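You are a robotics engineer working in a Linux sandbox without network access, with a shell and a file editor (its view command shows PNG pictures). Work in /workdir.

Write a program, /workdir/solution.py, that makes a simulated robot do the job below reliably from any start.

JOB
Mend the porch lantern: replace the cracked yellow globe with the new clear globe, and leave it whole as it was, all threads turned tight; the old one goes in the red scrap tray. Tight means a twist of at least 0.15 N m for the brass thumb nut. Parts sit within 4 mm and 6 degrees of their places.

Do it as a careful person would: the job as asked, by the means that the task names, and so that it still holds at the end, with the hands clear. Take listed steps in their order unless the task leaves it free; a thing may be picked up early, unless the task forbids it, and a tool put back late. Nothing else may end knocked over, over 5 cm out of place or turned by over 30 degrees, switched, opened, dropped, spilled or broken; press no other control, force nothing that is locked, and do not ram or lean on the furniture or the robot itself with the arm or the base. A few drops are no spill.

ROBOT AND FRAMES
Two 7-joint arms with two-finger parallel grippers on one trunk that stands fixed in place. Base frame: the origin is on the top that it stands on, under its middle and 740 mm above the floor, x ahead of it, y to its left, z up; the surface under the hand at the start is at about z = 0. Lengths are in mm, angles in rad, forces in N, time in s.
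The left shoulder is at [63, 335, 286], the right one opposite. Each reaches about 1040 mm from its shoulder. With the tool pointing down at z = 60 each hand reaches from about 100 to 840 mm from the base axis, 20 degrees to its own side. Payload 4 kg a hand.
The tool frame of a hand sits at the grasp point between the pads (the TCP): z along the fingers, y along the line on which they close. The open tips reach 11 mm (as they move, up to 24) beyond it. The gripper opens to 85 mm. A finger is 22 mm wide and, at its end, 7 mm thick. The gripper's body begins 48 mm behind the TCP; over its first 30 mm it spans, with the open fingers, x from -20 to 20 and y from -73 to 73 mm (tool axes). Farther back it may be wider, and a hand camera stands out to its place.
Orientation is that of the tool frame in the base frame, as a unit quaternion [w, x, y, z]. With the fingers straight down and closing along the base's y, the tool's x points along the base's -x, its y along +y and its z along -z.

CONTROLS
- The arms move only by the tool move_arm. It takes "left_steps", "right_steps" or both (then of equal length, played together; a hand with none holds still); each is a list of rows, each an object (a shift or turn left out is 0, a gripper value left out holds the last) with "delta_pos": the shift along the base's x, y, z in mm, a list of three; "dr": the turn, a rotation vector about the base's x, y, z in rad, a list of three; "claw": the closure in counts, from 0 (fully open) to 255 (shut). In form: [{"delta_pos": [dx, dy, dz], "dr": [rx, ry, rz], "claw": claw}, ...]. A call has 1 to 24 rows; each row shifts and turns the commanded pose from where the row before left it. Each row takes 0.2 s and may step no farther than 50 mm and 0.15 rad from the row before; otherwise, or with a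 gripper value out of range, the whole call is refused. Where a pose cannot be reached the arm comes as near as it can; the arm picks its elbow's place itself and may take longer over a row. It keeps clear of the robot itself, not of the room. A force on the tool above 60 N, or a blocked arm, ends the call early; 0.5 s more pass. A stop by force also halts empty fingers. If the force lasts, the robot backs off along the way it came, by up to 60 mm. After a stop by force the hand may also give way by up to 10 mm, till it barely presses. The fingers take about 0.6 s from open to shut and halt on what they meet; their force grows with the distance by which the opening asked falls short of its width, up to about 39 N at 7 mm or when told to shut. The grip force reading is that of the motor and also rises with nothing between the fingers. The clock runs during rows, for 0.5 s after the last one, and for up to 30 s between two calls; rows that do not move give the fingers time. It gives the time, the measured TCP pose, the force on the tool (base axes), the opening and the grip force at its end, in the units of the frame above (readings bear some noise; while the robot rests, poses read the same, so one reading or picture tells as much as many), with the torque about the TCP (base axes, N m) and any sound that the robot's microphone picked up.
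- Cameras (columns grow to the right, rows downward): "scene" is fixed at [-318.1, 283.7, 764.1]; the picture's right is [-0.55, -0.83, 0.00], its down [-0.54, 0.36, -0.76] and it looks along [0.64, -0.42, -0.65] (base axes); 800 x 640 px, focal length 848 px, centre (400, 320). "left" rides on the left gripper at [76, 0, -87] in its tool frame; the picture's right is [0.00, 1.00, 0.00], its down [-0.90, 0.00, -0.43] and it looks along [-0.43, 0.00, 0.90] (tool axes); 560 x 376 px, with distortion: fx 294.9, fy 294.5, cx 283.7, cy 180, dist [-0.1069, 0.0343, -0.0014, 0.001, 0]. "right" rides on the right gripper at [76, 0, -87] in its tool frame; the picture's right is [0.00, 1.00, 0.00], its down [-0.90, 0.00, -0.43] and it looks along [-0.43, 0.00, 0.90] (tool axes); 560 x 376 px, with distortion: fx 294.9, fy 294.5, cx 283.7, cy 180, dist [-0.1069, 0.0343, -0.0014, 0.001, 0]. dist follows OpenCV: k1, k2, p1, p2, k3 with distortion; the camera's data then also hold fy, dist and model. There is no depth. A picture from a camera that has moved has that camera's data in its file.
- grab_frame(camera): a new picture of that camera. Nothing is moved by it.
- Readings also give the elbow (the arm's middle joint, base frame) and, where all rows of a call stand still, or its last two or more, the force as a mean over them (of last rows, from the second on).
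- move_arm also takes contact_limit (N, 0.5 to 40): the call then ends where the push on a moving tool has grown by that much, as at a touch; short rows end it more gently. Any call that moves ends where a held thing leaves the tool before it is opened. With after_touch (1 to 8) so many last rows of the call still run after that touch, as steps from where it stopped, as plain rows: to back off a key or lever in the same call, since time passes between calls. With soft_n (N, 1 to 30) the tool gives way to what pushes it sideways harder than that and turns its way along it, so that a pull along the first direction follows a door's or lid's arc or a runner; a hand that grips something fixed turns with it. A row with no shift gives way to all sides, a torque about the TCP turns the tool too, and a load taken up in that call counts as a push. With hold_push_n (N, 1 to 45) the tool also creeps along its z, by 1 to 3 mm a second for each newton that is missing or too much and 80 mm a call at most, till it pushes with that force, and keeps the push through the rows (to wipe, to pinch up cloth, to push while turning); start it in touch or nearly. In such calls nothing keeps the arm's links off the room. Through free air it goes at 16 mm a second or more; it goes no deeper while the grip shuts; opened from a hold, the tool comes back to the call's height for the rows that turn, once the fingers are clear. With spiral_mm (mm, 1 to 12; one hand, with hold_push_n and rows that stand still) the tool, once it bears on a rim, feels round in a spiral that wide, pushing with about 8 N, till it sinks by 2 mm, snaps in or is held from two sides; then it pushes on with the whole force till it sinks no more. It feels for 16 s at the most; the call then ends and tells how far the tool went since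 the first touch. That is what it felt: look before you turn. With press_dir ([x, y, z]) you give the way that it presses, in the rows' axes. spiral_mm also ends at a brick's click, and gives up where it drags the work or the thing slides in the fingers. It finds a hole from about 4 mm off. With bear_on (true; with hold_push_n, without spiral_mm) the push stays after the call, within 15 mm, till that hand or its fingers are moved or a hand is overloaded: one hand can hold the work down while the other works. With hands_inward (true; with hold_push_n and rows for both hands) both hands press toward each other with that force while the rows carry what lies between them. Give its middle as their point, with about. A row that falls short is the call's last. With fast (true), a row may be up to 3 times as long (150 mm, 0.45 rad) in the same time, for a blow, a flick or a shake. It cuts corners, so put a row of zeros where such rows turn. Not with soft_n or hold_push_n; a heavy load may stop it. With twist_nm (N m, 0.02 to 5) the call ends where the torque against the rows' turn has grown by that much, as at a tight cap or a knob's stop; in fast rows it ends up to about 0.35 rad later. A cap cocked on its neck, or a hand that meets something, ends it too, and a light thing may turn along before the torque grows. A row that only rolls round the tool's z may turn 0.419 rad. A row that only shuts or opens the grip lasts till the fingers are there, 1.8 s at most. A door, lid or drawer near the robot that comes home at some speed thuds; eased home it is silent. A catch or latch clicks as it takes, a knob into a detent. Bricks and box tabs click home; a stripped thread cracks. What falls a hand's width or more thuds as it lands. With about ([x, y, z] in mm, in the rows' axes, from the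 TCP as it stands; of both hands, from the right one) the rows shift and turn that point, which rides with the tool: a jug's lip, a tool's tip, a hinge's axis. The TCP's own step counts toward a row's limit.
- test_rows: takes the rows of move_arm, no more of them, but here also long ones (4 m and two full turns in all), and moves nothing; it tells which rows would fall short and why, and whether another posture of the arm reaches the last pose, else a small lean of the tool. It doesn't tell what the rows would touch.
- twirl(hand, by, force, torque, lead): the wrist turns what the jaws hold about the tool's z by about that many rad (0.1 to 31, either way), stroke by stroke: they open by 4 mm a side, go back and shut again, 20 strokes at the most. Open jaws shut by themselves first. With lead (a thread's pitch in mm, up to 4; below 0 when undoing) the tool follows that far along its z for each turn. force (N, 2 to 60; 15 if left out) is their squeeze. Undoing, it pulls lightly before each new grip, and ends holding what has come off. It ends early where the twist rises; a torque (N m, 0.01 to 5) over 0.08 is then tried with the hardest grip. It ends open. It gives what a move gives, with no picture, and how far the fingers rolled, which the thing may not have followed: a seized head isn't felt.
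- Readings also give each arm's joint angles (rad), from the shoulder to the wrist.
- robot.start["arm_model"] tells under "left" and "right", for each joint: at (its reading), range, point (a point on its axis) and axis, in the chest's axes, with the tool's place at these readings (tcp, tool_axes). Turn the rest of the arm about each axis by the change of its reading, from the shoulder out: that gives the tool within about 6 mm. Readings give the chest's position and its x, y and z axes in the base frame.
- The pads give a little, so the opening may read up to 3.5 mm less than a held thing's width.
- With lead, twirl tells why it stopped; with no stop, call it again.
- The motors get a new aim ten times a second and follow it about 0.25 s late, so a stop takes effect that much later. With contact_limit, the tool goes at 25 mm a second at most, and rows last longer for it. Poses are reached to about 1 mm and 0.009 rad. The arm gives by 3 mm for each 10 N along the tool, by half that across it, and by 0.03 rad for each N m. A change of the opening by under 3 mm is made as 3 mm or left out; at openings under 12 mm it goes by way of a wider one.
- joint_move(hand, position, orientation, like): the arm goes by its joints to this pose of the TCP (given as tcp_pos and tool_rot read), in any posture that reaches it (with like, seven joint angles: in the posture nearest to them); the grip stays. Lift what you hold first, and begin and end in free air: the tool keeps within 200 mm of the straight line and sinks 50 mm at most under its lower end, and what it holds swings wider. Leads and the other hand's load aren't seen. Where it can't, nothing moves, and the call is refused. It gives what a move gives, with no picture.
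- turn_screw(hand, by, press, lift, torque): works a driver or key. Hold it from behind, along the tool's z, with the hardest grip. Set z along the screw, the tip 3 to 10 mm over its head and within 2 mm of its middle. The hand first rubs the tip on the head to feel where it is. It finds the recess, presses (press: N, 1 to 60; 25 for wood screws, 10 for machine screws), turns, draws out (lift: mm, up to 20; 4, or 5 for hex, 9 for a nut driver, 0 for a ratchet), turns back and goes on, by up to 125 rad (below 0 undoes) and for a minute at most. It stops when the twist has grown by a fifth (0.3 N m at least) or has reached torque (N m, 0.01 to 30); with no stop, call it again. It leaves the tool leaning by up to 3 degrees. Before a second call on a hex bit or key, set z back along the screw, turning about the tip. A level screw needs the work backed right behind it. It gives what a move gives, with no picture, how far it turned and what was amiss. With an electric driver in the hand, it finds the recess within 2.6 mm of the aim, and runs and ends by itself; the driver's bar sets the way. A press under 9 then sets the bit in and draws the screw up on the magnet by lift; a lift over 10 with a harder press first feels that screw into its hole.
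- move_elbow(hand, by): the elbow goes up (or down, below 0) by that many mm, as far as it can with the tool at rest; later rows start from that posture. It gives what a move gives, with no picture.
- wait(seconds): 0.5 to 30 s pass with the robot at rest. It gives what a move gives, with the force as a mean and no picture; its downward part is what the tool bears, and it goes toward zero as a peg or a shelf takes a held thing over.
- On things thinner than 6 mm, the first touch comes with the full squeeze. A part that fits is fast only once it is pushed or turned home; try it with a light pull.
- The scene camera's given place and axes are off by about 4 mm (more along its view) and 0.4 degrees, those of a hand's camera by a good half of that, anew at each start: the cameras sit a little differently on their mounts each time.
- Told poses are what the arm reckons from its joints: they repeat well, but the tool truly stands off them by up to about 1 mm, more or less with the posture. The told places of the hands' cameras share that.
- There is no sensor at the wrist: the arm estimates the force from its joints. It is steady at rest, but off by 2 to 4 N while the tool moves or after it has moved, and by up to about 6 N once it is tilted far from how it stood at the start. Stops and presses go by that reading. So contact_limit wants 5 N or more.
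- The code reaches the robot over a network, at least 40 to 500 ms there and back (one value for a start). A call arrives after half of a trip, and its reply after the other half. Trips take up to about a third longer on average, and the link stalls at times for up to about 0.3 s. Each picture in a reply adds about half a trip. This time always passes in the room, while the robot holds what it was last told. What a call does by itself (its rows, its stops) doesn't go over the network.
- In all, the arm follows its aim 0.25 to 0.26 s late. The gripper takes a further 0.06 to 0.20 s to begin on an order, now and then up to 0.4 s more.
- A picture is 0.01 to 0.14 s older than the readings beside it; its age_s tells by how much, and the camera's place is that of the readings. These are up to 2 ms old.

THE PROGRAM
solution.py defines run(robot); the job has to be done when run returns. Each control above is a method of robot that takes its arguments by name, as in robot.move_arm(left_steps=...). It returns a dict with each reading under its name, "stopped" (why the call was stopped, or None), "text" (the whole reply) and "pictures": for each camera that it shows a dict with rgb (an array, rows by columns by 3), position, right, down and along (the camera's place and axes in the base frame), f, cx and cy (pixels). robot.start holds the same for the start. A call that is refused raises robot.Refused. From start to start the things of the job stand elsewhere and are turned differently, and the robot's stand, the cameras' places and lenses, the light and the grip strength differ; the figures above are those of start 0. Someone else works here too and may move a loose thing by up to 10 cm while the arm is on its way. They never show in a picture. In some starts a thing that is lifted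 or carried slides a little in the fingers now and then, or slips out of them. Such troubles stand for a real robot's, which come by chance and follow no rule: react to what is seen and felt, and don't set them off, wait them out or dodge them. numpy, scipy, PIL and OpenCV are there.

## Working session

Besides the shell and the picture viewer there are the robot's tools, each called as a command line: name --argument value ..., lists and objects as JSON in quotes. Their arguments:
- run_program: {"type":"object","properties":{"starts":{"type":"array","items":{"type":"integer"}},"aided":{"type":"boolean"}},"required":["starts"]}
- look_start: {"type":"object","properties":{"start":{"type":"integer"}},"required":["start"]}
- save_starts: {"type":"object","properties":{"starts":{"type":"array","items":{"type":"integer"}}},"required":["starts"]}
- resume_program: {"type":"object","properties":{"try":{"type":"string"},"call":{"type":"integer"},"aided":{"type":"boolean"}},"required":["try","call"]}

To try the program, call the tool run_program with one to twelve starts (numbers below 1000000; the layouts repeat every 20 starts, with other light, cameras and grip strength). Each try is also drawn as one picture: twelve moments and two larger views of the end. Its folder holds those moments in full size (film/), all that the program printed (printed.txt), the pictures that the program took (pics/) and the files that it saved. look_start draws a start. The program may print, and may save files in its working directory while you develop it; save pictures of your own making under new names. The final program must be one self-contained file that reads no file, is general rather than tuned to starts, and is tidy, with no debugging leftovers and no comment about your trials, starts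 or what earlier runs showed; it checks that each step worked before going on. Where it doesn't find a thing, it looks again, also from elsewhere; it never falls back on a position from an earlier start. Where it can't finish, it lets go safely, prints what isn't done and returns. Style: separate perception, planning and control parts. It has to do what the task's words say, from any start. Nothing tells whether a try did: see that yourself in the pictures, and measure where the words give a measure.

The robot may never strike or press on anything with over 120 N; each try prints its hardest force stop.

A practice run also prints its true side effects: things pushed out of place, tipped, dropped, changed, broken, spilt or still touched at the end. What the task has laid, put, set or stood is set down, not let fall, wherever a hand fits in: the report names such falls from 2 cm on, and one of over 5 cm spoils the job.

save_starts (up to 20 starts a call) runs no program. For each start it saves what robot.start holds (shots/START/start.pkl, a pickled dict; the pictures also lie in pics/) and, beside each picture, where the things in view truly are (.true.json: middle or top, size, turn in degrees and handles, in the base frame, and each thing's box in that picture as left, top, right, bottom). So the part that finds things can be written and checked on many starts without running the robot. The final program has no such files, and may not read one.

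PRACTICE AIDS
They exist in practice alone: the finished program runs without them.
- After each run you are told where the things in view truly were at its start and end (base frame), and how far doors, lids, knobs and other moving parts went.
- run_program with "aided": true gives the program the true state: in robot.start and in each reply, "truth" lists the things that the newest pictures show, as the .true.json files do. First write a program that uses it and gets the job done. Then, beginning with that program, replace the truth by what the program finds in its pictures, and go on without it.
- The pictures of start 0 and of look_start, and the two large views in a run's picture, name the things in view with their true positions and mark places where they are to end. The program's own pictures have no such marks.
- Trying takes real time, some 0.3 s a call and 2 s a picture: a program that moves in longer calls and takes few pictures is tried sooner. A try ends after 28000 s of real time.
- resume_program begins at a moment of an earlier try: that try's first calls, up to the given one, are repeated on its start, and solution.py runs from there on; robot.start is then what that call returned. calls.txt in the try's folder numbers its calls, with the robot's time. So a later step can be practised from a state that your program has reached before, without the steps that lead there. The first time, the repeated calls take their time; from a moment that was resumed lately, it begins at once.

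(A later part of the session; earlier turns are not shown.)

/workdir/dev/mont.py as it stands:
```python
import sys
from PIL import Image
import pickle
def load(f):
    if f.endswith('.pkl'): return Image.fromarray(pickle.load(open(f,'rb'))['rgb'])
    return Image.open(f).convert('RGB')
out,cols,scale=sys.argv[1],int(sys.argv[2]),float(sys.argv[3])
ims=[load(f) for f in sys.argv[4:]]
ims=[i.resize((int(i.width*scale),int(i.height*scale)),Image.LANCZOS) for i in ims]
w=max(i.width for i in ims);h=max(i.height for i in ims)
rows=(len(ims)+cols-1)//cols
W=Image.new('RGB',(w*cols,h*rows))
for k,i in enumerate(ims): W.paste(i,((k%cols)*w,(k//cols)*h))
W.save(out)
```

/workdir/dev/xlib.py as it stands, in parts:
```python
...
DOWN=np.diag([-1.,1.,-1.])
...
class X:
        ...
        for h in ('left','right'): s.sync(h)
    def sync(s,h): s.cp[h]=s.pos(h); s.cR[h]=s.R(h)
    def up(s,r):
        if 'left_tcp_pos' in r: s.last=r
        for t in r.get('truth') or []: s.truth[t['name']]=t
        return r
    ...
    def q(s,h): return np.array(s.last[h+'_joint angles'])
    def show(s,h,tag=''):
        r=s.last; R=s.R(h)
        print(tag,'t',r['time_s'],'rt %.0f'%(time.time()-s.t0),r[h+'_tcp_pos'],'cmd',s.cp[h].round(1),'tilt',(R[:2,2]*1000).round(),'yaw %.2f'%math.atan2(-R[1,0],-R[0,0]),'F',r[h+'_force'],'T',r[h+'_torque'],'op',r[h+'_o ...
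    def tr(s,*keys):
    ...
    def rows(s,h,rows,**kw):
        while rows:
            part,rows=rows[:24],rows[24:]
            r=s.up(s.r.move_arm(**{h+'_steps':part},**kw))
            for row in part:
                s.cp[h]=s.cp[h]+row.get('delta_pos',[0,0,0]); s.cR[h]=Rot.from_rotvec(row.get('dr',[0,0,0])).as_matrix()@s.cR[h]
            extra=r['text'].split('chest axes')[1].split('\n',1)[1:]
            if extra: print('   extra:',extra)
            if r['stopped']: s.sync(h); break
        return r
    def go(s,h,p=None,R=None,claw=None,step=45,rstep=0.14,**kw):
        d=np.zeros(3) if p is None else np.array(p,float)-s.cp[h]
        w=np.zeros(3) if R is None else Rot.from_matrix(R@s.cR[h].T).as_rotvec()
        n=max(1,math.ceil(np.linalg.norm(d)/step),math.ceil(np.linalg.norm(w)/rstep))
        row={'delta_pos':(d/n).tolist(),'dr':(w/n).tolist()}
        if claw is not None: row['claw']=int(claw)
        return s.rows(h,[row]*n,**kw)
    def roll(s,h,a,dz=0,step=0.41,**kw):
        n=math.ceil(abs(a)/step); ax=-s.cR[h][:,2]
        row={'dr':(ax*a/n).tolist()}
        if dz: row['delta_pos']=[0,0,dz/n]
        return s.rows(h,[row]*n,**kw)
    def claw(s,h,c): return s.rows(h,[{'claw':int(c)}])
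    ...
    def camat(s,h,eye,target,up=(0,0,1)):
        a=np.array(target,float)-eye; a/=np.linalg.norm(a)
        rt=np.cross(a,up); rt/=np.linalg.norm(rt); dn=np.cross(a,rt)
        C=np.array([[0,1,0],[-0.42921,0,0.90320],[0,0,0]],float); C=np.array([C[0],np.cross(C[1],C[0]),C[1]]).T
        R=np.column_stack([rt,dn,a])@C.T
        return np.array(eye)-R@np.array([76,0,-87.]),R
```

View /workdir/viz/a.png

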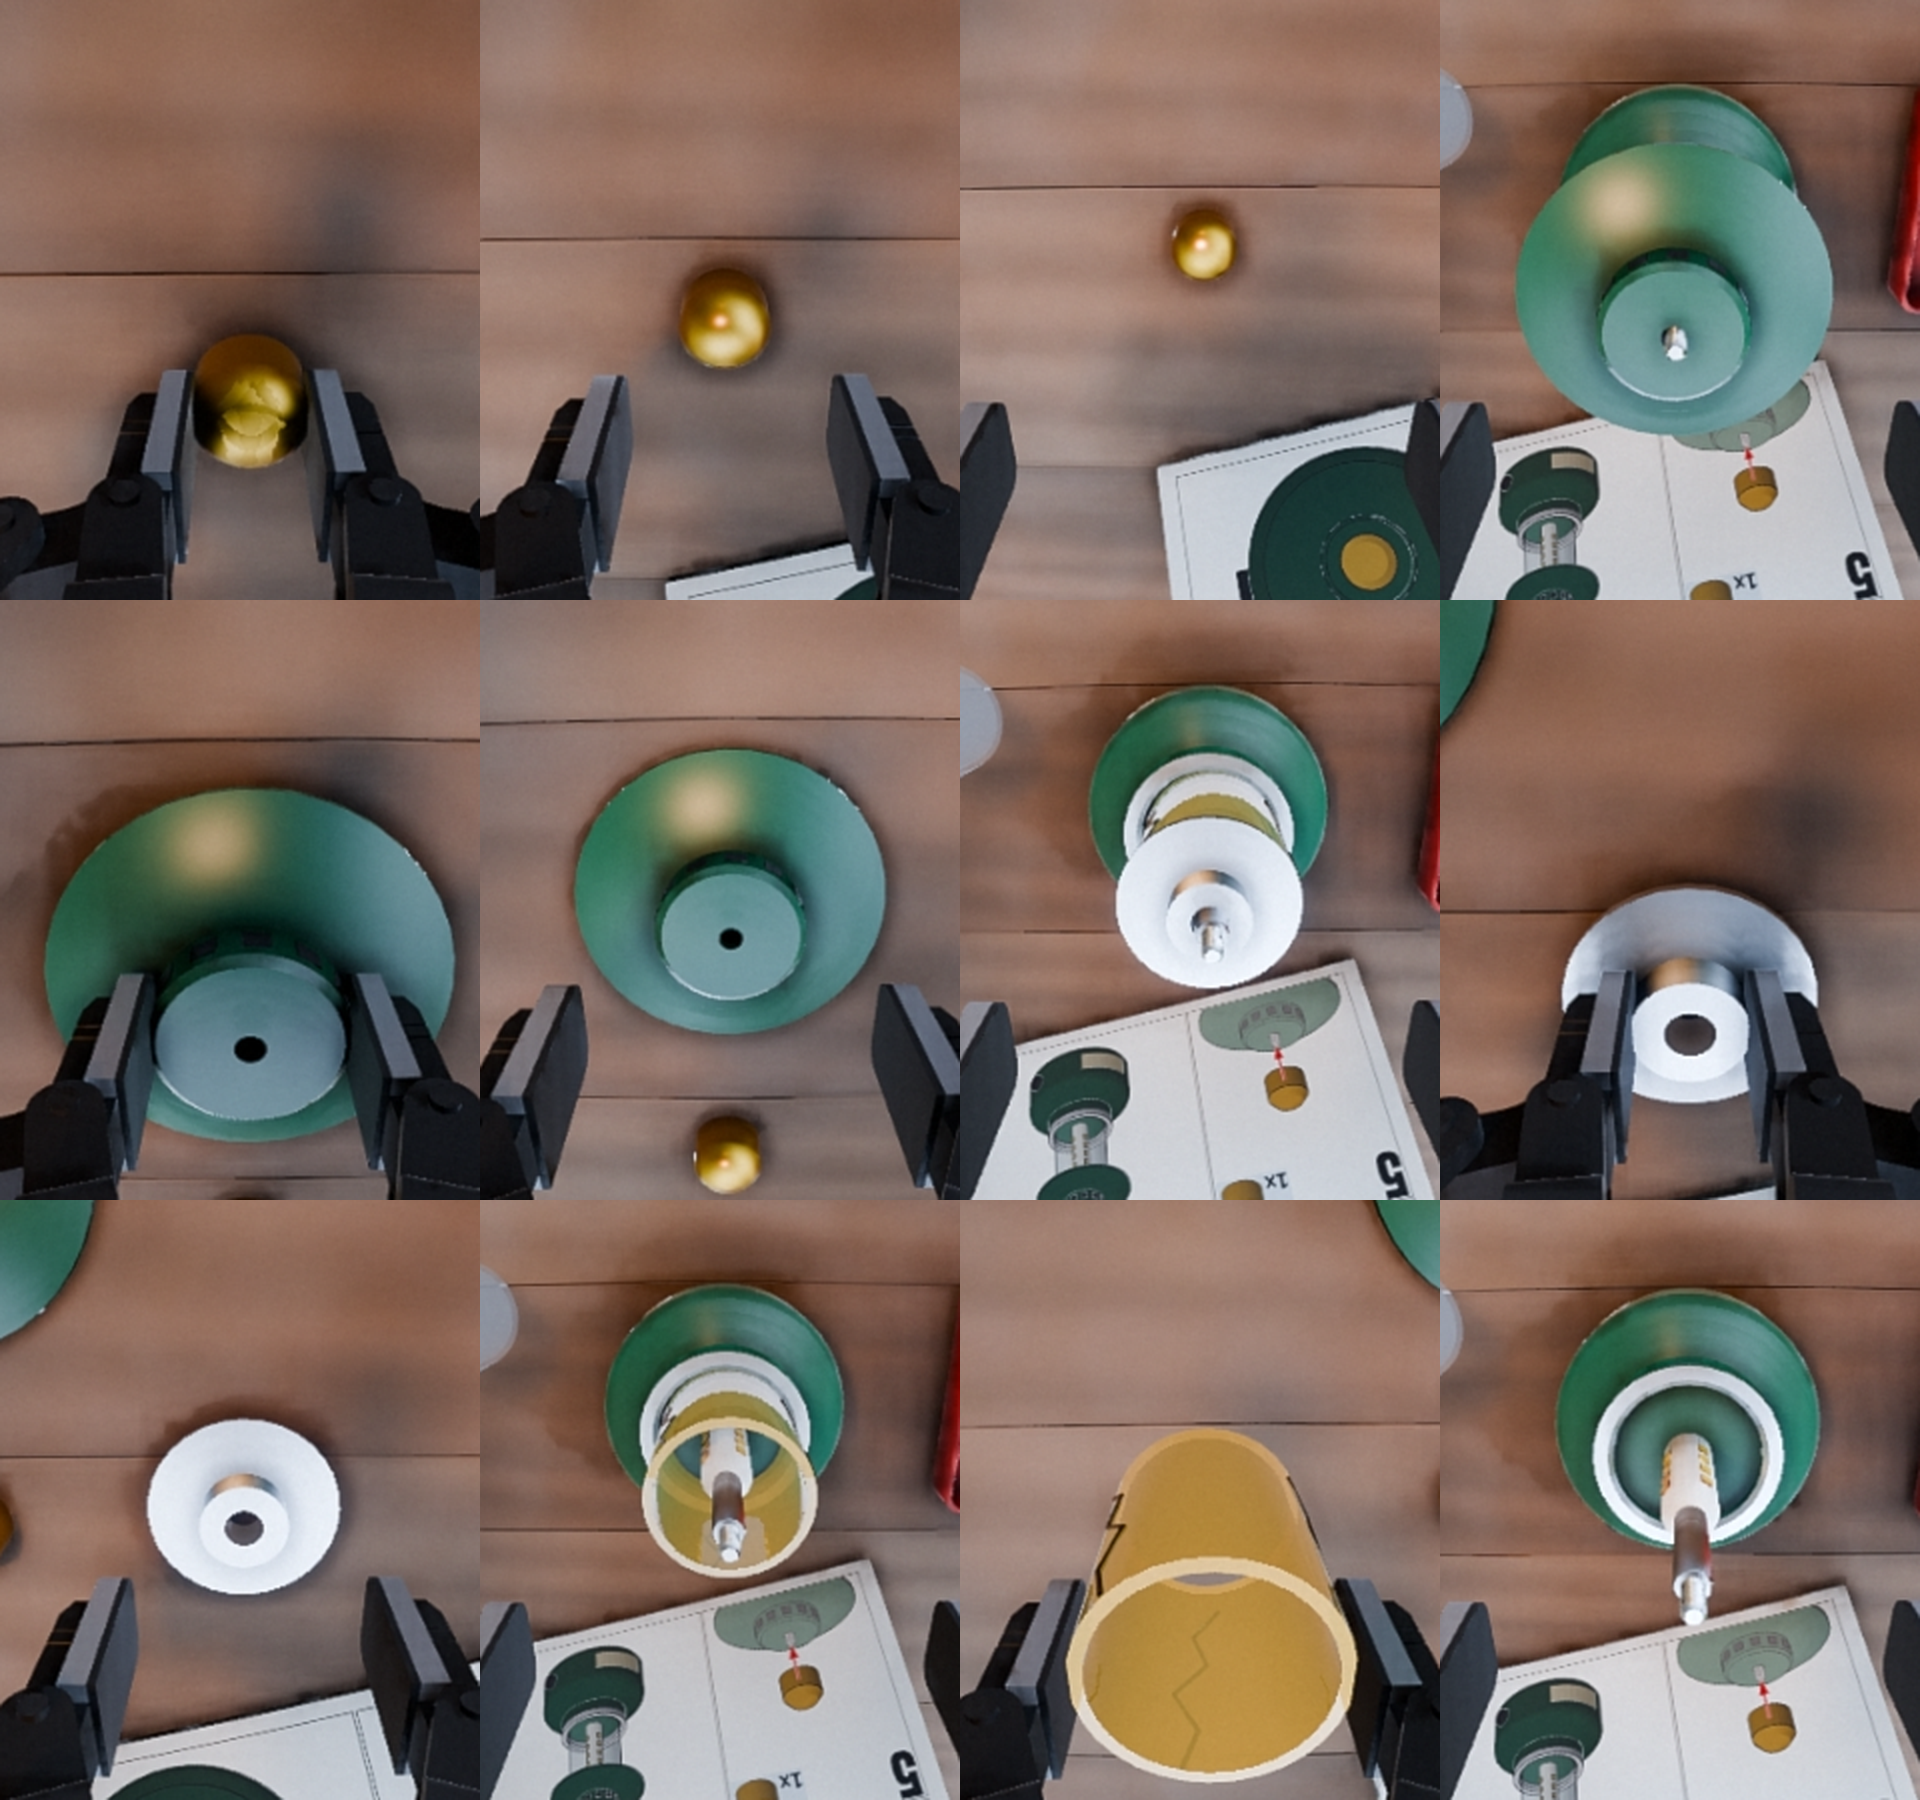

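View /workdir/runs/004_start2/film.png

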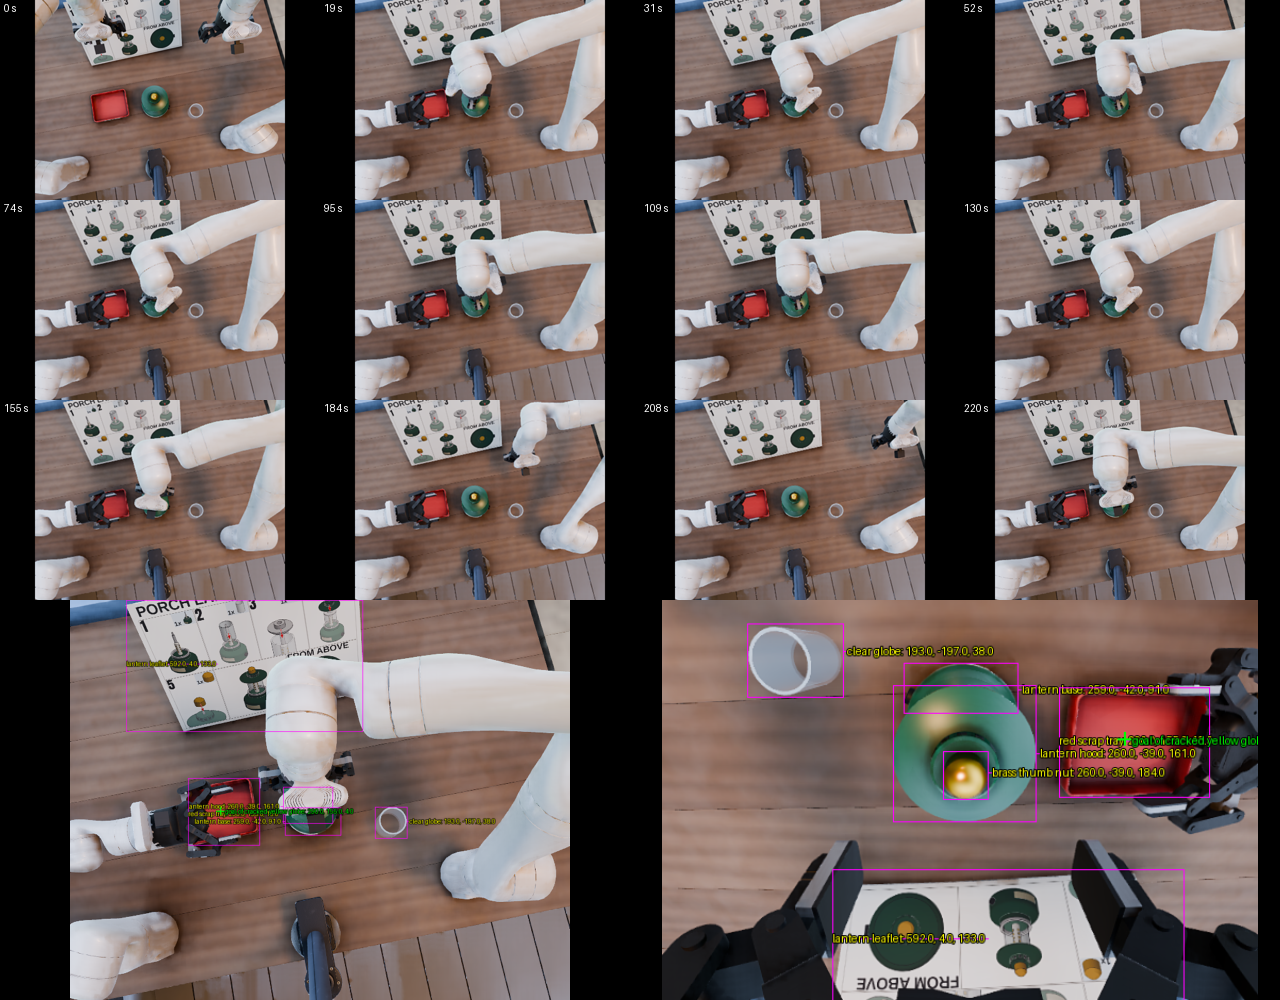

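```bash
cd /workdir; python3 - <<'E'
s=open('dev/xlib.py').read()
s=s.replace("""            extra=r['text'].split('chest axes')[1].split('\\n',1)[1:]
""","""            extra=s.extra(r)
""")
s=s.replace("    def sync(s,h)","""    def extra(s,r): return [l for l in r['text'].split('\\n') if l and not l.startswith(('time_s','left_','right_','chest')) and 'joints allow' not in l]
    def sync(s,h)""")
s=s.replace("'q7',s.q(h)[6],","'q',s.q(h).round(2).tolist(),").replace("'stop',r['stopped'],","'STOP' if r['stopped'] else '',")
open('dev/xlib.py','w').write(s)
E
cat > dev/e4.py <<'E'
def run(robot):
    x=X(robot); h='right'
    T=x.truth
    c=np.array(T['brass thumb nut']['centre'][:2])
    if abs(c[0]-260)<1 and abs(c[1]+39)<1:
        p,R=x.camat('left',np.array([c[0],c[1]+250,200.]),[c[0],c[1],120])
        x.go('left',p+[0,60,120],R); x.go('left',p,R)
        x.go(h,[*c,260],DOWN,claw=140); x.roll(h,-2.6-x.q(h)[6]); x.show(h,'wound')
        print(robot.test_rows(right_steps=[{'delta_pos':[0,0,-15]}]*4)['text'])
        x.roll(h,2.6); x.go('left',p+[0,160,120],R)
    else:
        x.go('left',[330,330,420],DOWN)
    x.go(h,[*c,240],DOWN,claw=140); x.show(h,'A')
    def to(q,tag,**kw): x.roll(h,q-x.q(h)[6],**kw); x.show(h,tag)
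    to(-2.0,'-2.0'); to(2.0,'2.0'); to(-2.4,'-2.4'); to(2.4,'2.4',dz=1); to(-2.7,'-2.7'); to(2.7,'2.7',dz=1)
    to(-2.3,'fast',step=0.44,fast=True)
    x.claw(h,255); x.show(h,'cl'); x.claw(h,140); x.show(h,'op')
    x.go(h,x.cp[h]+[0,0,-5]); x.show(h,'down')
    to(2.3,'2.3')
    x.up(robot.move_elbow(hand=h,by=200)); x.show(h,'elbow'); print(x.extra(x.last))
    to(-2.3,'-2.3')
    for i in range(12): print('.'*200)
E
cat dev/xlib.py dev/e4.py > solution.py
```

```text
(no output)
```

run_program --starts '[0,2,14]' --aided true

```text
start 0: the program ran to its end; ended at 41 s after 15 calls; force stops 0; side effects: none; picture: runs/005_start0/film.png
truly, at the start (base frame, mm): lantern base middle [292.0, -40.0, 91.0], turned -109.0 degrees; clear globe middle [248.0, -177.0, 38.0], turned 119.0 degrees; lantern hood middle [293.0, -37.0, 161.0], turned -109.0 degrees; brass thumb nut middle [293.0, -38.0, 184.0], turned -109.0 degrees; cracked yellow globe middle [293.0, -38.0, 110.0], turned -109.0 degrees; scrap top [290.0, 155.0, 4.0], turned -90.0 degrees; lantern leaflet middle [545.0, -124.0, 133.0], turned -73.0 degrees; red scrap tray middle [290.0, 155.0, 15.0], turned -90.0 degrees
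truly, at the end (base frame, mm): lantern base middle [292.0, -40.0, 91.0], turned -109.0 degrees; clear globe middle [248.0, -177.0, 38.0], turned 119.0 degrees; lantern hood middle [293.0, -37.0, 161.0], turned -109.0 degrees; brass thumb nut middle [293.0, -38.0, 184.0], turned -109.0 degrees; cracked yellow globe middle [293.0, -38.0, 110.0], turned -109.0 degrees; scrap top [290.0, 155.0, 4.0], turned -90.0 degrees; red scrap tray middle [290.0, 155.0, 15.0], turned -90.0 degrees; lantern leaflet middle [545.0, -124.0, 133.0], turned -73.0 degrees
 0.01] op 38.7 0.0 q [1.87, 0.86, 1.81, 1.87, -0.82, 1.55, -1.14] el [-23. -19. 557.]  
........................................................................................................................................................................................................
........................................................................................................................................................................................................
........................................................................................................................................................................................................
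........................................................................................................................................................................................................
........................................................................................................................................................................................................
........................................................................................................................................................................................................
........................................................................................................................................................................................................
........................................................................................................................................................................................................
........................................................................................................................................................................................................
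........................................................................................................................................................................................................
........................................................................................................................................................................................................
........................................................................................................................................................................................................

start 2: the program ran to its end; ended at 70 s after 21 calls; force stops 0; side effects: none; picture: runs/005_start2/film.png
truly, at the start (base frame, mm): lantern base middle [259.0, -42.0, 91.0], turned -116.0 degrees; clear globe middle [193.0, -197.0, 38.0], turned 62.0 degrees; lantern hood middle [260.0, -39.0, 161.0], turned -116.0 degrees; brass thumb nut middle [260.0, -39.0, 184.0], turned -116.0 degrees; cracked yellow globe middle [260.0, -39.0, 110.0], turned -116.0 degrees; scrap top [290.0, 155.0, 4.0], turned -90.0 degrees; lantern leaflet middle [592.0, 4.0, 133.0], turned -88.0 degrees; red scrap tray middle [290.0, 155.0, 15.0], turned -90.0 degrees
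truly, at the end (base frame, mm): lantern base middle [259.0, -42.0, 91.0], turned -116.0 degrees; clear globe middle [193.0, -197.0, 38.0], turned 62.0 degrees; lantern hood middle [260.0, -39.0, 161.0], turned -116.0 degrees; brass thumb nut middle [260.0, -39.0, 184.0], turned -116.0 degrees; scrap top [290.0, 155.0, 4.0], turned -90.0 degrees; red scrap tray middle [290.0, 155.0, 15.0], turned -90.0 degrees; lantern leaflet middle [592.0, 4.0, 133.0], turned -88.0 degrees
.1] op 38.8 0.0 q [3.06, -0.49, 1.72, 1.92, 0.53, 1.19, -2.26] el [ 252. -333.  660.]  
........................................................................................................................................................................................................
........................................................................................................................................................................................................
........................................................................................................................................................................................................
........................................................................................................................................................................................................
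........................................................................................................................................................................................................
........................................................................................................................................................................................................
........................................................................................................................................................................................................
........................................................................................................................................................................................................
........................................................................................................................................................................................................
........................................................................................................................................................................................................
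........................................................................................................................................................................................................
........................................................................................................................................................................................................

start 14: the program ran to its end; ended at 45 s after 15 calls; force stops 0; side effects: none; picture: runs/005_start14/film.png
truly, at the start (base frame, mm): lantern base middle [143.0, -5.0, 91.0], turned -87.0 degrees; clear globe middle [319.0, -53.0, 38.0], turned 82.0 degrees; lantern hood middle [142.0, -2.0, 161.0], turned -87.0 degrees; brass thumb nut middle [142.0, -2.0, 184.0], turned -87.0 degrees; scrap top [190.0, 205.0, 4.0], turned -90.0 degrees; lantern leaflet middle [484.0, 94.0, 133.0], turned -86.0 degrees; red scrap tray middle [190.0, 205.0, 15.0], turned -90.0 degrees
truly, at the end (base frame, mm): lantern base middle [143.0, -5.0, 91.0], turned -87.0 degrees; clear globe middle [319.0, -53.0, 38.0], turned 82.0 degrees; lantern hood middle [142.0, -2.0, 161.0], turned -87.0 degrees; brass thumb nut middle [142.0, -2.0, 184.0], turned -87.0 degrees; scrap top [190.0, 205.0, 4.0], turned -90.0 degrees; red scrap tray middle [190.0, 205.0, 15.0], turned -90.0 degrees; lantern leaflet middle [484.0, 94.0, 133.0], turned -86.0 degrees
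.21] op 38.9 0.1 q [2.41, 0.72, 1.79, 1.96, -0.7, 1.42, -1.22] el [-139. -132.  599.]  
........................................................................................................................................................................................................
........................................................................................................................................................................................................
........................................................................................................................................................................................................
........................................................................................................................................................................................................
........................................................................................................................................................................................................
........................................................................................................................................................................................................
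........................................................................................................................................................................................................
........................................................................................................................................................................................................
........................................................................................................................................................................................................
........................................................................................................................................................................................................
........................................................................................................................................................................................................
........................................................................................................................................................................................................
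```

```bash
cd /workdir; for s in 0 2 14; do echo == $s; grep -v '^\.\.\.' runs/005_start$s/printed.txt | sed -e 's/ F \[.*op / op /' | cut -c1-330; done
```

```text
== 0
A t 3.9 rt 11 [292.5, -37.7, 239.2] cmd [293. -38. 240.] tilt [ 0. -4.] yaw -0.00 op 38.7 0.0 q [0.9, 0.23, 0.0, 1.83, 0.0, 1.09, 2.24] el [ 124. -258.  695.]  
-2.0 t 8.0 rt 24 [292.7, -37.8, 239.2] cmd [293. -38. 240.] tilt [ 1. -3.] yaw 2.03 op 38.7 0.1 q [1.86, 0.88, 1.84, 1.86, -0.84, 1.59, -1.01] el [-21. -10. 548.]  
2.0 t 10.9 rt 34 [293.0, -37.9, 239.4] cmd [293. -38. 240.] tilt [3. 0.] yaw -1.23 op 38.7 0.0 q [0.58, 0.25, -0.4, 1.82, 0.11, 1.09, 0.89] el [ 150. -279.  694.]  
-2.4 t 14.3 rt 42 [292.8, -37.2, 239.3] cmd [293. -38. 240.] tilt [ 0. -0.] yaw 1.75 op 38.7 0.1 q [1.89, 0.69, 1.65, 1.86, -0.7, 1.4, -1.47] el [-15. -66. 605.]  
2.4 t 17.9 rt 52 [293.3, -37.8, 240.7] cmd [293. -38. 241.] tilt [-2.  1.] yaw -0.66 op 38.7 0.0 q [0.03, 0.53, -1.28, 1.8, 0.54, 1.23, 1.02] el [ 268. -334.  652.]  
-2.7 t 21.4 rt 63 [292.1, -37.9, 240.4] cmd [293. -38. 241.] tilt [ 3. -2.] yaw 1.90 op 38.7 0.1 q [1.9, 0.67, 1.63, 1.86, -0.68, 1.38, -1.35] el [-15. -74. 611.]  
2.7 t 25.1 rt 72 [293.1, -38.5, 241.6] cmd [293. -38. 242.] tilt [0. 0.] yaw -0.33 op 38.7 0.0 q [0.01, 0.57, -1.35, 1.8, 0.59, 1.26, 1.3] el [ 283. -339.  643.]  
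fast t 28.6 rt 83 [292.1, -37.7, 241.8] cmd [293. -38. 242.] tilt [5. 2.] yaw 2.36 op 38.7 0.0 q [1.85, 0.45, 1.35, 1.86, -0.47, 1.22, -1.14] el [  17. -146.  662.]  
cl t 29.8 rt 88 [292.2, -37.9, 241.7] cmd [293. -38. 242.] tilt [4. 0.] yaw 2.36 op 0.0 31.7 q [1.85, 0.45, 1.35, 1.86, -0.47, 1.21, -1.14] el [  18. -146.  662.]  
op t 31.2 rt 92 [292.2, -37.9, 241.7] cmd [293. -38. 242.] tilt [4. 0.] yaw 2.36 op 38.7 0.0 q [1.85, 0.45, 1.35, 1.86, -0.47, 1.21, -1.14] el [  18. -146.  662.]  
down t 32.0 rt 95 [292.4, -37.6, 236.8] cmd [293. -38. 237.] tilt [4. 0.] yaw 2.36 op 38.7 0.0 q [1.84, 0.46, 1.34, 1.86, -0.48, 1.2, -1.14] el [  18. -144.  661.]  
2.3 t 35.3 rt 104 [292.7, -38.5, 236.9] cmd [293. -38. 237.] tilt [-1.  4.] yaw -0.49 op 38.7 0.0 q [0.01, 0.56, -1.33, 1.81, 0.58, 1.24, 1.14] el [ 280. -338.  644.]  
elbow t 37.5 rt 112 [292.2, -37.9, 236.6] cmd [293. -38. 237.] tilt [-1.  2.] yaw -0.50 op 38.7 0.1 q [0.41, 0.29, -0.61, 1.82, 0.18, 1.09, 1.56] el [ 169. -289.  690.]  
['right hand out of reach, approached as far as the arm can: row 1']
-2.3 t 41.1 rt 122 [291.7, -37.5, 236.6] cmd [293. -38. 237.] tilt [ 4. -1.] yaw 1.93 op 38.7 0.0 q [1.87, 0.86, 1.81, 1.87, -0.82, 1.55, -1.14] el [-23. -19. 557.]  
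== 2
wound t 12.5 rt 40 [259.0, -39.1, 259.7] cmd [260. -39. 260.] tilt [6. 1.] yaw 1.91 op 38.8 0.1 q [3.06, -0.36, 1.83, 1.88, 0.38, 1.19, -2.59] el [ 203. -328.  682.]  
right hand would fall short: row 3, 4 (row 3: joint 1 at its end (1 is at the shoulder); short by 14.0 mm and 0.0 rad; another posture of the arm reaches the last pose)
A t 20.4 rt 63 [259.6, -39.8, 240.7] cmd [260. -39. 240.] tilt [-0. -2.] yaw -0.00 op 38.8 0.1 q [3.06, -0.7, 1.49, 1.91, 0.72, 1.36, 1.37] el [ 326. -340.  612.]  
-2.0 t 24.3 rt 75 [259.8, -39.4, 240.5] cmd [260. -39. 240.] tilt [4. 2.] yaw 2.92 op 38.8 0.0 q [3.06, -0.46, 1.75, 1.92, 0.5, 1.18, -1.72] el [ 242. -332.  666.]  
2.0 t 28.5 rt 88 [259.5, -39.7, 240.8] cmd [260. -39. 240.] tilt [2. 0.] yaw 0.35 op 38.8 0.1 q [3.06, -0.7, 1.49, 1.92, 0.72, 1.36, 1.72] el [ 326. -341.  612.]  
-2.4 t 33.2 rt 104 [259.9, -39.5, 240.5] cmd [260. -39. 240.] tilt [1. 2.] yaw 2.52 op 38.8 0.0 q [3.06, -0.46, 1.74, 1.92, 0.5, 1.18, -2.12] el [ 243. -332.  665.]  
2.4 t 38.2 rt 119 [259.7, -39.5, 241.3] cmd [260. -39. 241.] tilt [1. 3.] yaw 0.76 op 38.8 0.0 q [3.06, -0.7, 1.49, 1.91, 0.72, 1.36, 2.12] el [ 327. -341.  611.]  
-2.7 t 43.6 rt 138 [259.5, -39.0, 241.6] cmd [260. -39. 241.] tilt [4. 3.] yaw 2.22 op 38.8 0.0 q [3.06, -0.46, 1.74, 1.92, 0.5, 1.18, -2.42] el [ 242. -332.  666.]  
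2.7 t 49.3 rt 157 [259.8, -39.9, 242.8] cmd [260. -39. 242.] tilt [-1.  2.] yaw 1.06 op 38.8 0.0 q [3.06, -0.71, 1.48, 1.91, 0.72, 1.37, 2.42] el [ 329. -342.  609.]  
fast t 54.5 rt 171 [259.5, -39.4, 242.9] cmd [260. -39. 242.] tilt [3. 3.] yaw 2.62 op 38.8 0.1 q [3.06, -0.45, 1.75, 1.91, 0.48, 1.18, -2.0] el [ 238. -332.  667.]  
cl t 55.8 rt 176 [259.9, -39.5, 242.7] cmd [260. -39. 242.] tilt [3. 3.] yaw 2.62 op 0.0 23.9 q [3.06, -0.45, 1.75, 1.91, 0.48, 1.18, -2.0] el [ 238. -332.  668.]  
op t 57.0 rt 180 [259.9, -39.5, 242.7] cmd [260. -39. 242.] tilt [3. 3.] yaw 2.62 op 38.8 0.1 q [3.06, -0.45, 1.75, 1.91, 0.48, 1.18, -2.0] el [ 238. -332.  668.]  
down t 57.9 rt 182 [259.4, -39.4, 238.1] cmd [260. -39. 237.] tilt [3. 3.] yaw 2.62 op 38.8 0.1 q [3.06, -0.48, 1.72, 1.92, 0.52, 1.19, -2.05] el [ 251. -333.  661.]  
2.3 t 62.8 rt 194 [259.8, -39.4, 237.7] cmd [260. -39. 237.] tilt [0. 0.] yaw 0.68 op 38.8 0.1 q [3.06, -0.69, 1.51, 1.92, 0.71, 1.34, 2.06] el [ 323. -340.  614.]  
elbow t 64.2 rt 198 [259.7, -39.2, 237.8] cmd [260. -39. 237.] tilt [0. 0.] yaw 0.68 op 38.8 0.0 q [3.06, -0.52, 1.68, 1.92, 0.56, 1.22, 2.25] el [ 266. -335.  653.]  
['right hand out of reach, approached as far as the arm can: row 1']
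-2.3 t 69.5 rt 211 [259.8, -39.2, 237.5] cmd [260. -39. 237.] tilt [3. 1.] yaw 2.41 op 38.8 0.0 q [3.06, -0.49, 1.72, 1.92, 0.53, 1.19, -2.26] el [ 252. -333.  660.]  
== 14
A t 4.3 rt 13 [141.4, -1.9, 240.4] cmd [142.  -2. 240.] tilt [-4. -2.] yaw -0.00 op 38.9 0.1 q [0.73, 0.21, -0.7, 1.91, 0.15, 1.08, 1.65] el [ 128. -279.  698.]  
-2.0 t 8.2 rt 26 [141.4, -1.7, 240.0] cmd [142.  -2. 240.] tilt [ 4. -1.] yaw 2.63 op 38.9 0.0 q [2.42, 0.71, 1.8, 1.96, -0.7, 1.42, -0.93] el [-141. -134.  600.]  
2.0 t 11.3 rt 36 [142.1, -2.1, 240.0] cmd [142.  -2. 240.] tilt [3. 3.] yaw -0.71 op 38.9 0.0 q [1.35, 0.15, 0.03, 1.93, -0.0, 1.06, 1.11] el [  79. -271.  702.]  
-2.4 t 14.9 rt 45 [141.7, -1.5, 240.4] cmd [142.  -2. 240.] tilt [5. 4.] yaw 2.05 op 38.9 0.2 q [2.4, 0.76, 1.84, 1.96, -0.73, 1.46, -1.46] el [-148. -122.  587.]  
2.4 t 18.9 rt 57 [142.1, -1.8, 240.8] cmd [142.  -2. 241.] tilt [3. 4.] yaw -0.36 op 38.9 0.1 q [0.57, 0.25, -0.91, 1.91, 0.23, 1.09, 1.21] el [ 148. -282.  695.]  
-2.7 t 23.0 rt 68 [141.9, -1.8, 240.8] cmd [142.  -2. 241.] tilt [ 0. -0.] yaw 2.01 op 38.9 0.1 q [2.4, 0.76, 1.84, 1.95, -0.74, 1.47, -1.5] el [-148. -119.  585.]  
2.7 t 27.2 rt 80 [142.3, -2.0, 242.2] cmd [142.  -2. 242.] tilt [2. 6.] yaw -0.06 op 38.9 0.0 q [0.52, 0.27, -0.98, 1.9, 0.25, 1.09, 1.48] el [ 156. -284.  693.]  
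fast t 31.1 rt 93 [141.4, -1.4, 242.1] cmd [142.  -2. 242.] tilt [1. 4.] yaw 2.43 op 38.9 0.0 q [2.45, 0.5, 1.61, 1.95, -0.53, 1.25, -1.37] el [ -92. -188.  652.]  
cl t 32.7 rt 99 [141.9, -1.7, 241.9] cmd [142.  -2. 242.] tilt [1. 2.] yaw 2.43 op 0.0 20.0 q [2.44, 0.5, 1.61, 1.95, -0.53, 1.25, -1.36] el [ -91. -188.  652.]  
op t 34.2 rt 103 [142.0, -1.6, 241.9] cmd [142.  -2. 242.] tilt [1. 2.] yaw 2.43 op 38.9 0.0 q [2.44, 0.5, 1.61, 1.95, -0.53, 1.25, -1.36] el [ -91. -188.  652.]  
down t 35.2 rt 106 [141.7, -3.2, 236.3] cmd [142.  -2. 237.] tilt [-2.  1.] yaw 2.43 op 38.9 0.0 q [2.44, 0.5, 1.6, 1.97, -0.54, 1.24, -1.36] el [ -91. -186.  651.]  
2.3 t 39.0 rt 117 [142.1, -2.0, 236.8] cmd [142.  -2. 237.] tilt [-2. -2.] yaw -0.19 op 38.9 0.0 q [0.53, 0.28, -0.97, 1.91, 0.26, 1.09, 1.34] el [ 161. -280.  691.]  
elbow t 40.6 rt 122 [141.8, -2.1, 236.9] cmd [142.  -2. 237.] tilt [-2. -4.] yaw -0.19 op 38.9 0.1 q [0.72, 0.22, -0.71, 1.91, 0.16, 1.07, 1.45] el [ 130. -277.  697.]  
['right hand out of reach, approached as far as the arm can: row 1']
-2.3 t 44.6 rt 135 [142.2, -1.6, 237.4] cmd [142.  -2. 237.] tilt [1. 2.] yaw 2.34 op 38.9 0.1 q [2.41, 0.72, 1.79, 1.96, -0.7, 1.42, -1.22] el [-139. -132.  599.]  
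```

```bash
cd /workdir; python3 dev/mont.py viz/a.png 5 0.7 $(for i in $(seq 0 19); do echo shots/$i/pics/000_right.png; done); python3 - <<'E'
import pickle,numpy as np
for i in range(20):
    s=pickle.load(open(f'/workdir/shots/{i}/start.pkl','rb'))
    p=s['pictures']['right']
    print(i,np.round(s['left_joint angles'],1),np.round(s['right_joint angles'],1),p['f'],p['cx'],p['cy'],p['dist'][:2],p['rgb'].shape, np.round(np.array(s['right_tcp_pos'])-p['position']))
E
```

```text
0 [ 0.5  0.1 -0.1  1.4  0.   1.7  2.6] [ 0.7 -0.1  0.2  1.6  0.   1.6  2.7] 294.9 283.7 180.0 [-0.1069  0.0343] (376, 560, 3) [ 76.  -1. -87.]
1 [ 0.1  0.3 -0.6  1.4  0.2  1.5  2.5] [-0.7  0.5 -1.4  1.4  0.5  1.6  2.5] 294.9 283.7 180.0 [-0.1069  0.0343] (376, 560, 3) [ 76.   1. -87.]
2 [ 0.3  0.4 -0.4  1.3  0.1  1.4  2.5] [ 2.1 -0.5  1.3  1.7  0.5  1.6  2.3] 294.9 283.7 180.0 [-0.1069  0.0343] (376, 560, 3) [ 77.  -1. -87.]
3 [ 0.3  0.2 -0.4  1.5  0.1  1.5  2.4] [ 0.4  0.  -0.1  1.5  0.   1.7  2.6] 294.9 283.7 180.0 [-0.1069  0.0343] (376, 560, 3) [ 75.  -1. -87.]
4 [ 0.6  0.5 -0.2  0.9  0.1  1.8  2.4] [ 1.9 -0.6  1.1  1.8  0.5  1.6  2.3] 294.9 283.7 180.0 [-0.1069  0.0343] (376, 560, 3) [ 75.   1. -87.]
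5 [ 0.5  0.2 -0.3  1.4  0.1  1.6  2.4] [ 1.9 -0.6  1.1  1.7  0.5  1.8  2.3] 294.9 283.7 180.0 [-0.1069  0.0343] (376, 560, 3) [ 76.   0. -87.]
6 [-0.6  0.5 -1.3  1.4  0.5  1.6  2.5] [ 0.7  0.2 -0.   1.2  0.   1.7  2.4] 294.9 283.7 180.0 [-0.1069  0.0343] (376, 560, 3) [ 76.   1. -87.]
7 [ 0.8  0.3  0.   1.  -0.   1.8  2.4] [-0.3 -0.  -0.   1.5 -0.   1.7 -2.8] 294.9 283.7 180.0 [-0.1069  0.0343] (376, 560, 3) [ 74.   0. -87.]
8 [0.6 0.1 0.  1.4 0.  1.6 2.5] [ 0.2  0.1 -0.3  1.4  0.   1.6  2.6] 294.9 283.7 180.0 [-0.1069  0.0343] (376, 560, 3) [ 77.   1. -87.]
9 [ 0.8  0.3  0.1  1.  -0.   1.8  2.4] [ 1.4 -0.3  0.7  1.6  0.2  1.8  2.5] 294.9 283.7 180.0 [-0.1069  0.0343] (376, 560, 3) [ 75.  -1. -87.]
10 [ 0.2  0.1 -0.4  1.4  0.   1.6  2.5] [ 0.6  0.   0.1  1.4 -0.   1.7  2.6] 294.9 283.7 180.0 [-0.1069  0.0343] (376, 560, 3) [ 75.  -1. -88.]
11 [ 0.7  0.2  0.   1.2 -0.   1.7  2.4] [ 2.1 -0.5  1.2  1.6  0.5  1.7  2.3] 294.9 283.7 180.0 [-0.1069  0.0343] (376, 560, 3) [ 76.  -1. -87.]
12 [ 0.5  0.4 -0.3  1.   0.1  1.7  2.4] [ 2.  -0.5  1.1  1.6  0.5  1.8  2.3] 294.9 283.7 180.0 [-0.1069  0.0343] (376, 560, 3) [ 75.   1. -87.]
13 [ 0.4  0.  -0.2  1.4  0.   1.7  2.6] [ 0.5 -0.  -0.   1.5  0.   1.6  2.6] 294.9 283.7 180.0 [-0.1069  0.0343] (376, 560, 3) [ 77.   1. -87.]
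14 [ 0.5  0.  -0.   1.5  0.   1.7  2.6] [ 0.2  0.1 -0.4  1.5  0.1  1.6  2.5] 294.9 283.7 180.0 [-0.1069  0.0343] (376, 560, 3) [ 76.  -1. -87.]
15 [ 0.1  0.3 -0.4  1.4  0.1  1.5  2.6] [-0.3  0.3 -0.9  1.4  0.2  1.5  2.6] 294.9 283.7 180.0 [-0.1069  0.0343] (376, 560, 3) [ 75.  -1. -88.]
16 [ 1.   0.5  0.2  1.  -0.1  1.6  2.3] [ 1.8 -0.6  0.9  1.7  0.5  1.8  2.3] 294.9 283.7 180.0 [-0.1069  0.0343] (376, 560, 3) [ 75.   1. -88.]
17 [-0.1  0.2 -0.7  1.4  0.1  1.6  2.6] [ 0.6  0.1 -0.1  1.3  0.   1.7  2.5] 294.9 283.7 180.0 [-0.1069  0.0343] (376, 560, 3) [ 76.   0. -87.]
18 [ 0.4  0.2 -0.4  1.4  0.1  1.6  2.4] [ 0.5 -0.  -0.   1.5  0.   1.7  2.7] 294.9 283.7 180.0 [-0.1069  0.0343] (376, 560, 3) [ 75.   1. -87.]
19 [ 0.5  0.1 -0.1  1.4  0.   1.6  2.5] [ 0.2  0.1 -0.4  1.5  0.   1.5  2.5] 294.9 283.7 180.0 [-0.1069  0.0343] (376, 560, 3) [ 74.  -0. -87.]
```

View /workdir/viz/a.png

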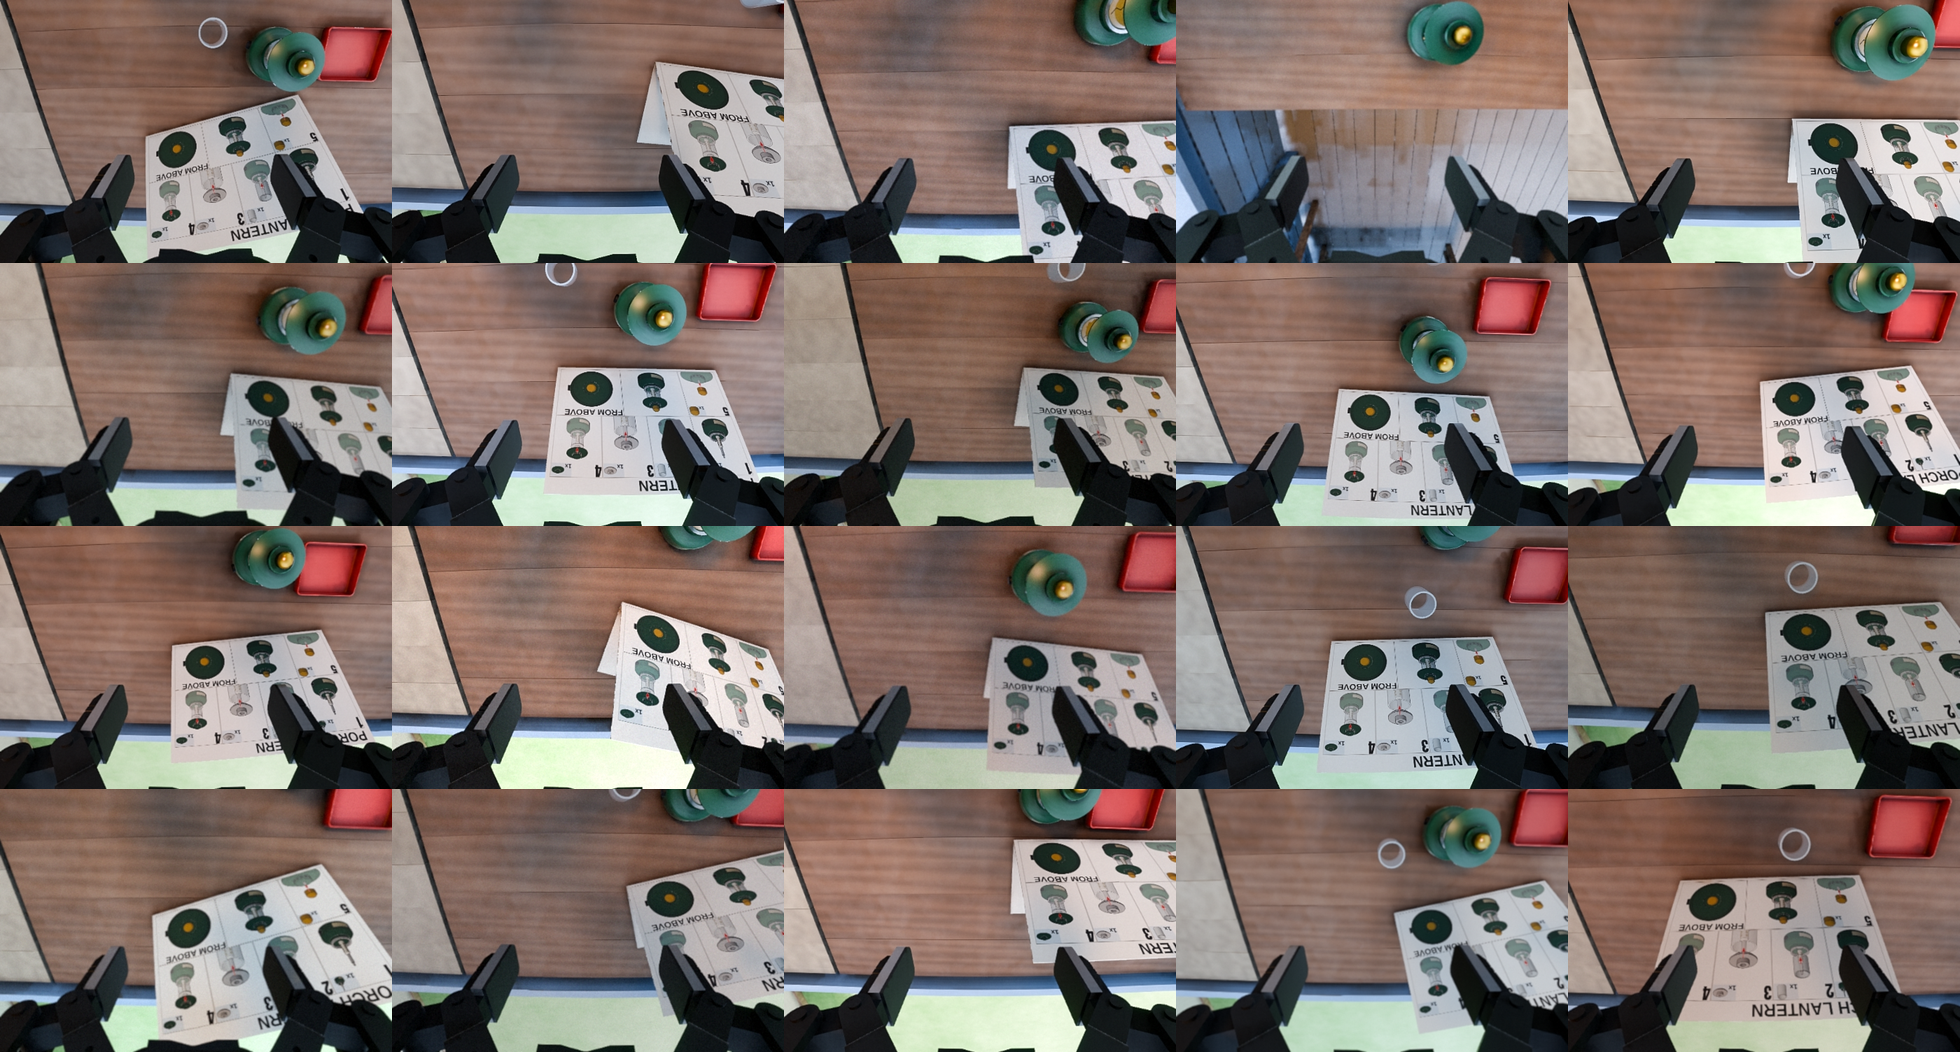

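```bash
cd /workdir; cat > dev/prof.py <<'E'
import pickle,numpy as np,cv2
def proj(p,P):
    R=np.column_stack([p['right'],p['down'],p['along']]); c=(P-p['position'])@R
    x,y=c[...,0]/c[...,2],c[...,1]/c[...,2]; k1,k2,p1,p2,k3=p.get('dist',[0]*5); r2=x*x+y*y; g=1+k1*r2+k2*r2*r2
    xd=x*g+2*p1*x*y+p2*(r2+2*x*x); yd=y*g+p1*(r2+2*y*y)+2*p2*x*y
    return np.stack([xd*p['f']+p['cx'],yd*p.get('fy',p['f'])+p['cy']],-1)
if __name__=='__main__':
    out=[]
    for n,zr,c in [('side1',(120,200),(376.3,-38.5)),('side4',(120,200),(376.3,-38.5)),('side10',(120,200),(376.3,-38.5)),('side10',(40,120),(376.3,-38.5)),('side0',(120,200),(374,-39)),('side6',(190,270),(376,-38))]:
        p=pickle.load(open(f'runs/004_start8/{n}.pkl','rb'))
        s=6; xs=np.arange(-60,60,1/s); zs=np.arange(zr[1],zr[0],-1/s)
        X,Z=np.meshgrid(xs,zs); P=np.stack([c[0]-X,np.full_like(X,c[1]),Z],-1)
        uv=proj(p,P).astype(np.float32); im=cv2.remap(p['rgb'],uv[...,0],uv[...,1],cv2.INTER_CUBIC)
        for z in range(zr[0],zr[1],10):
            y=int((zr[1]-z)*s); cv2.line(im,(0,y),(25,y),(255,0,255),1); cv2.putText(im,str(z),(28,y+4),0,0.45,(255,0,255),1)
            for x in range(-60,60,10): cv2.circle(im,(int((x+60)*s),y),1,(255,0,255),-1)
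        out.append(im)
    cv2.imwrite('viz/a.png',np.vstack([np.hstack(out[:3]),np.hstack(out[3:])])[...,::-1])
E
python3 dev/prof.py
```

```text
(no output)
```

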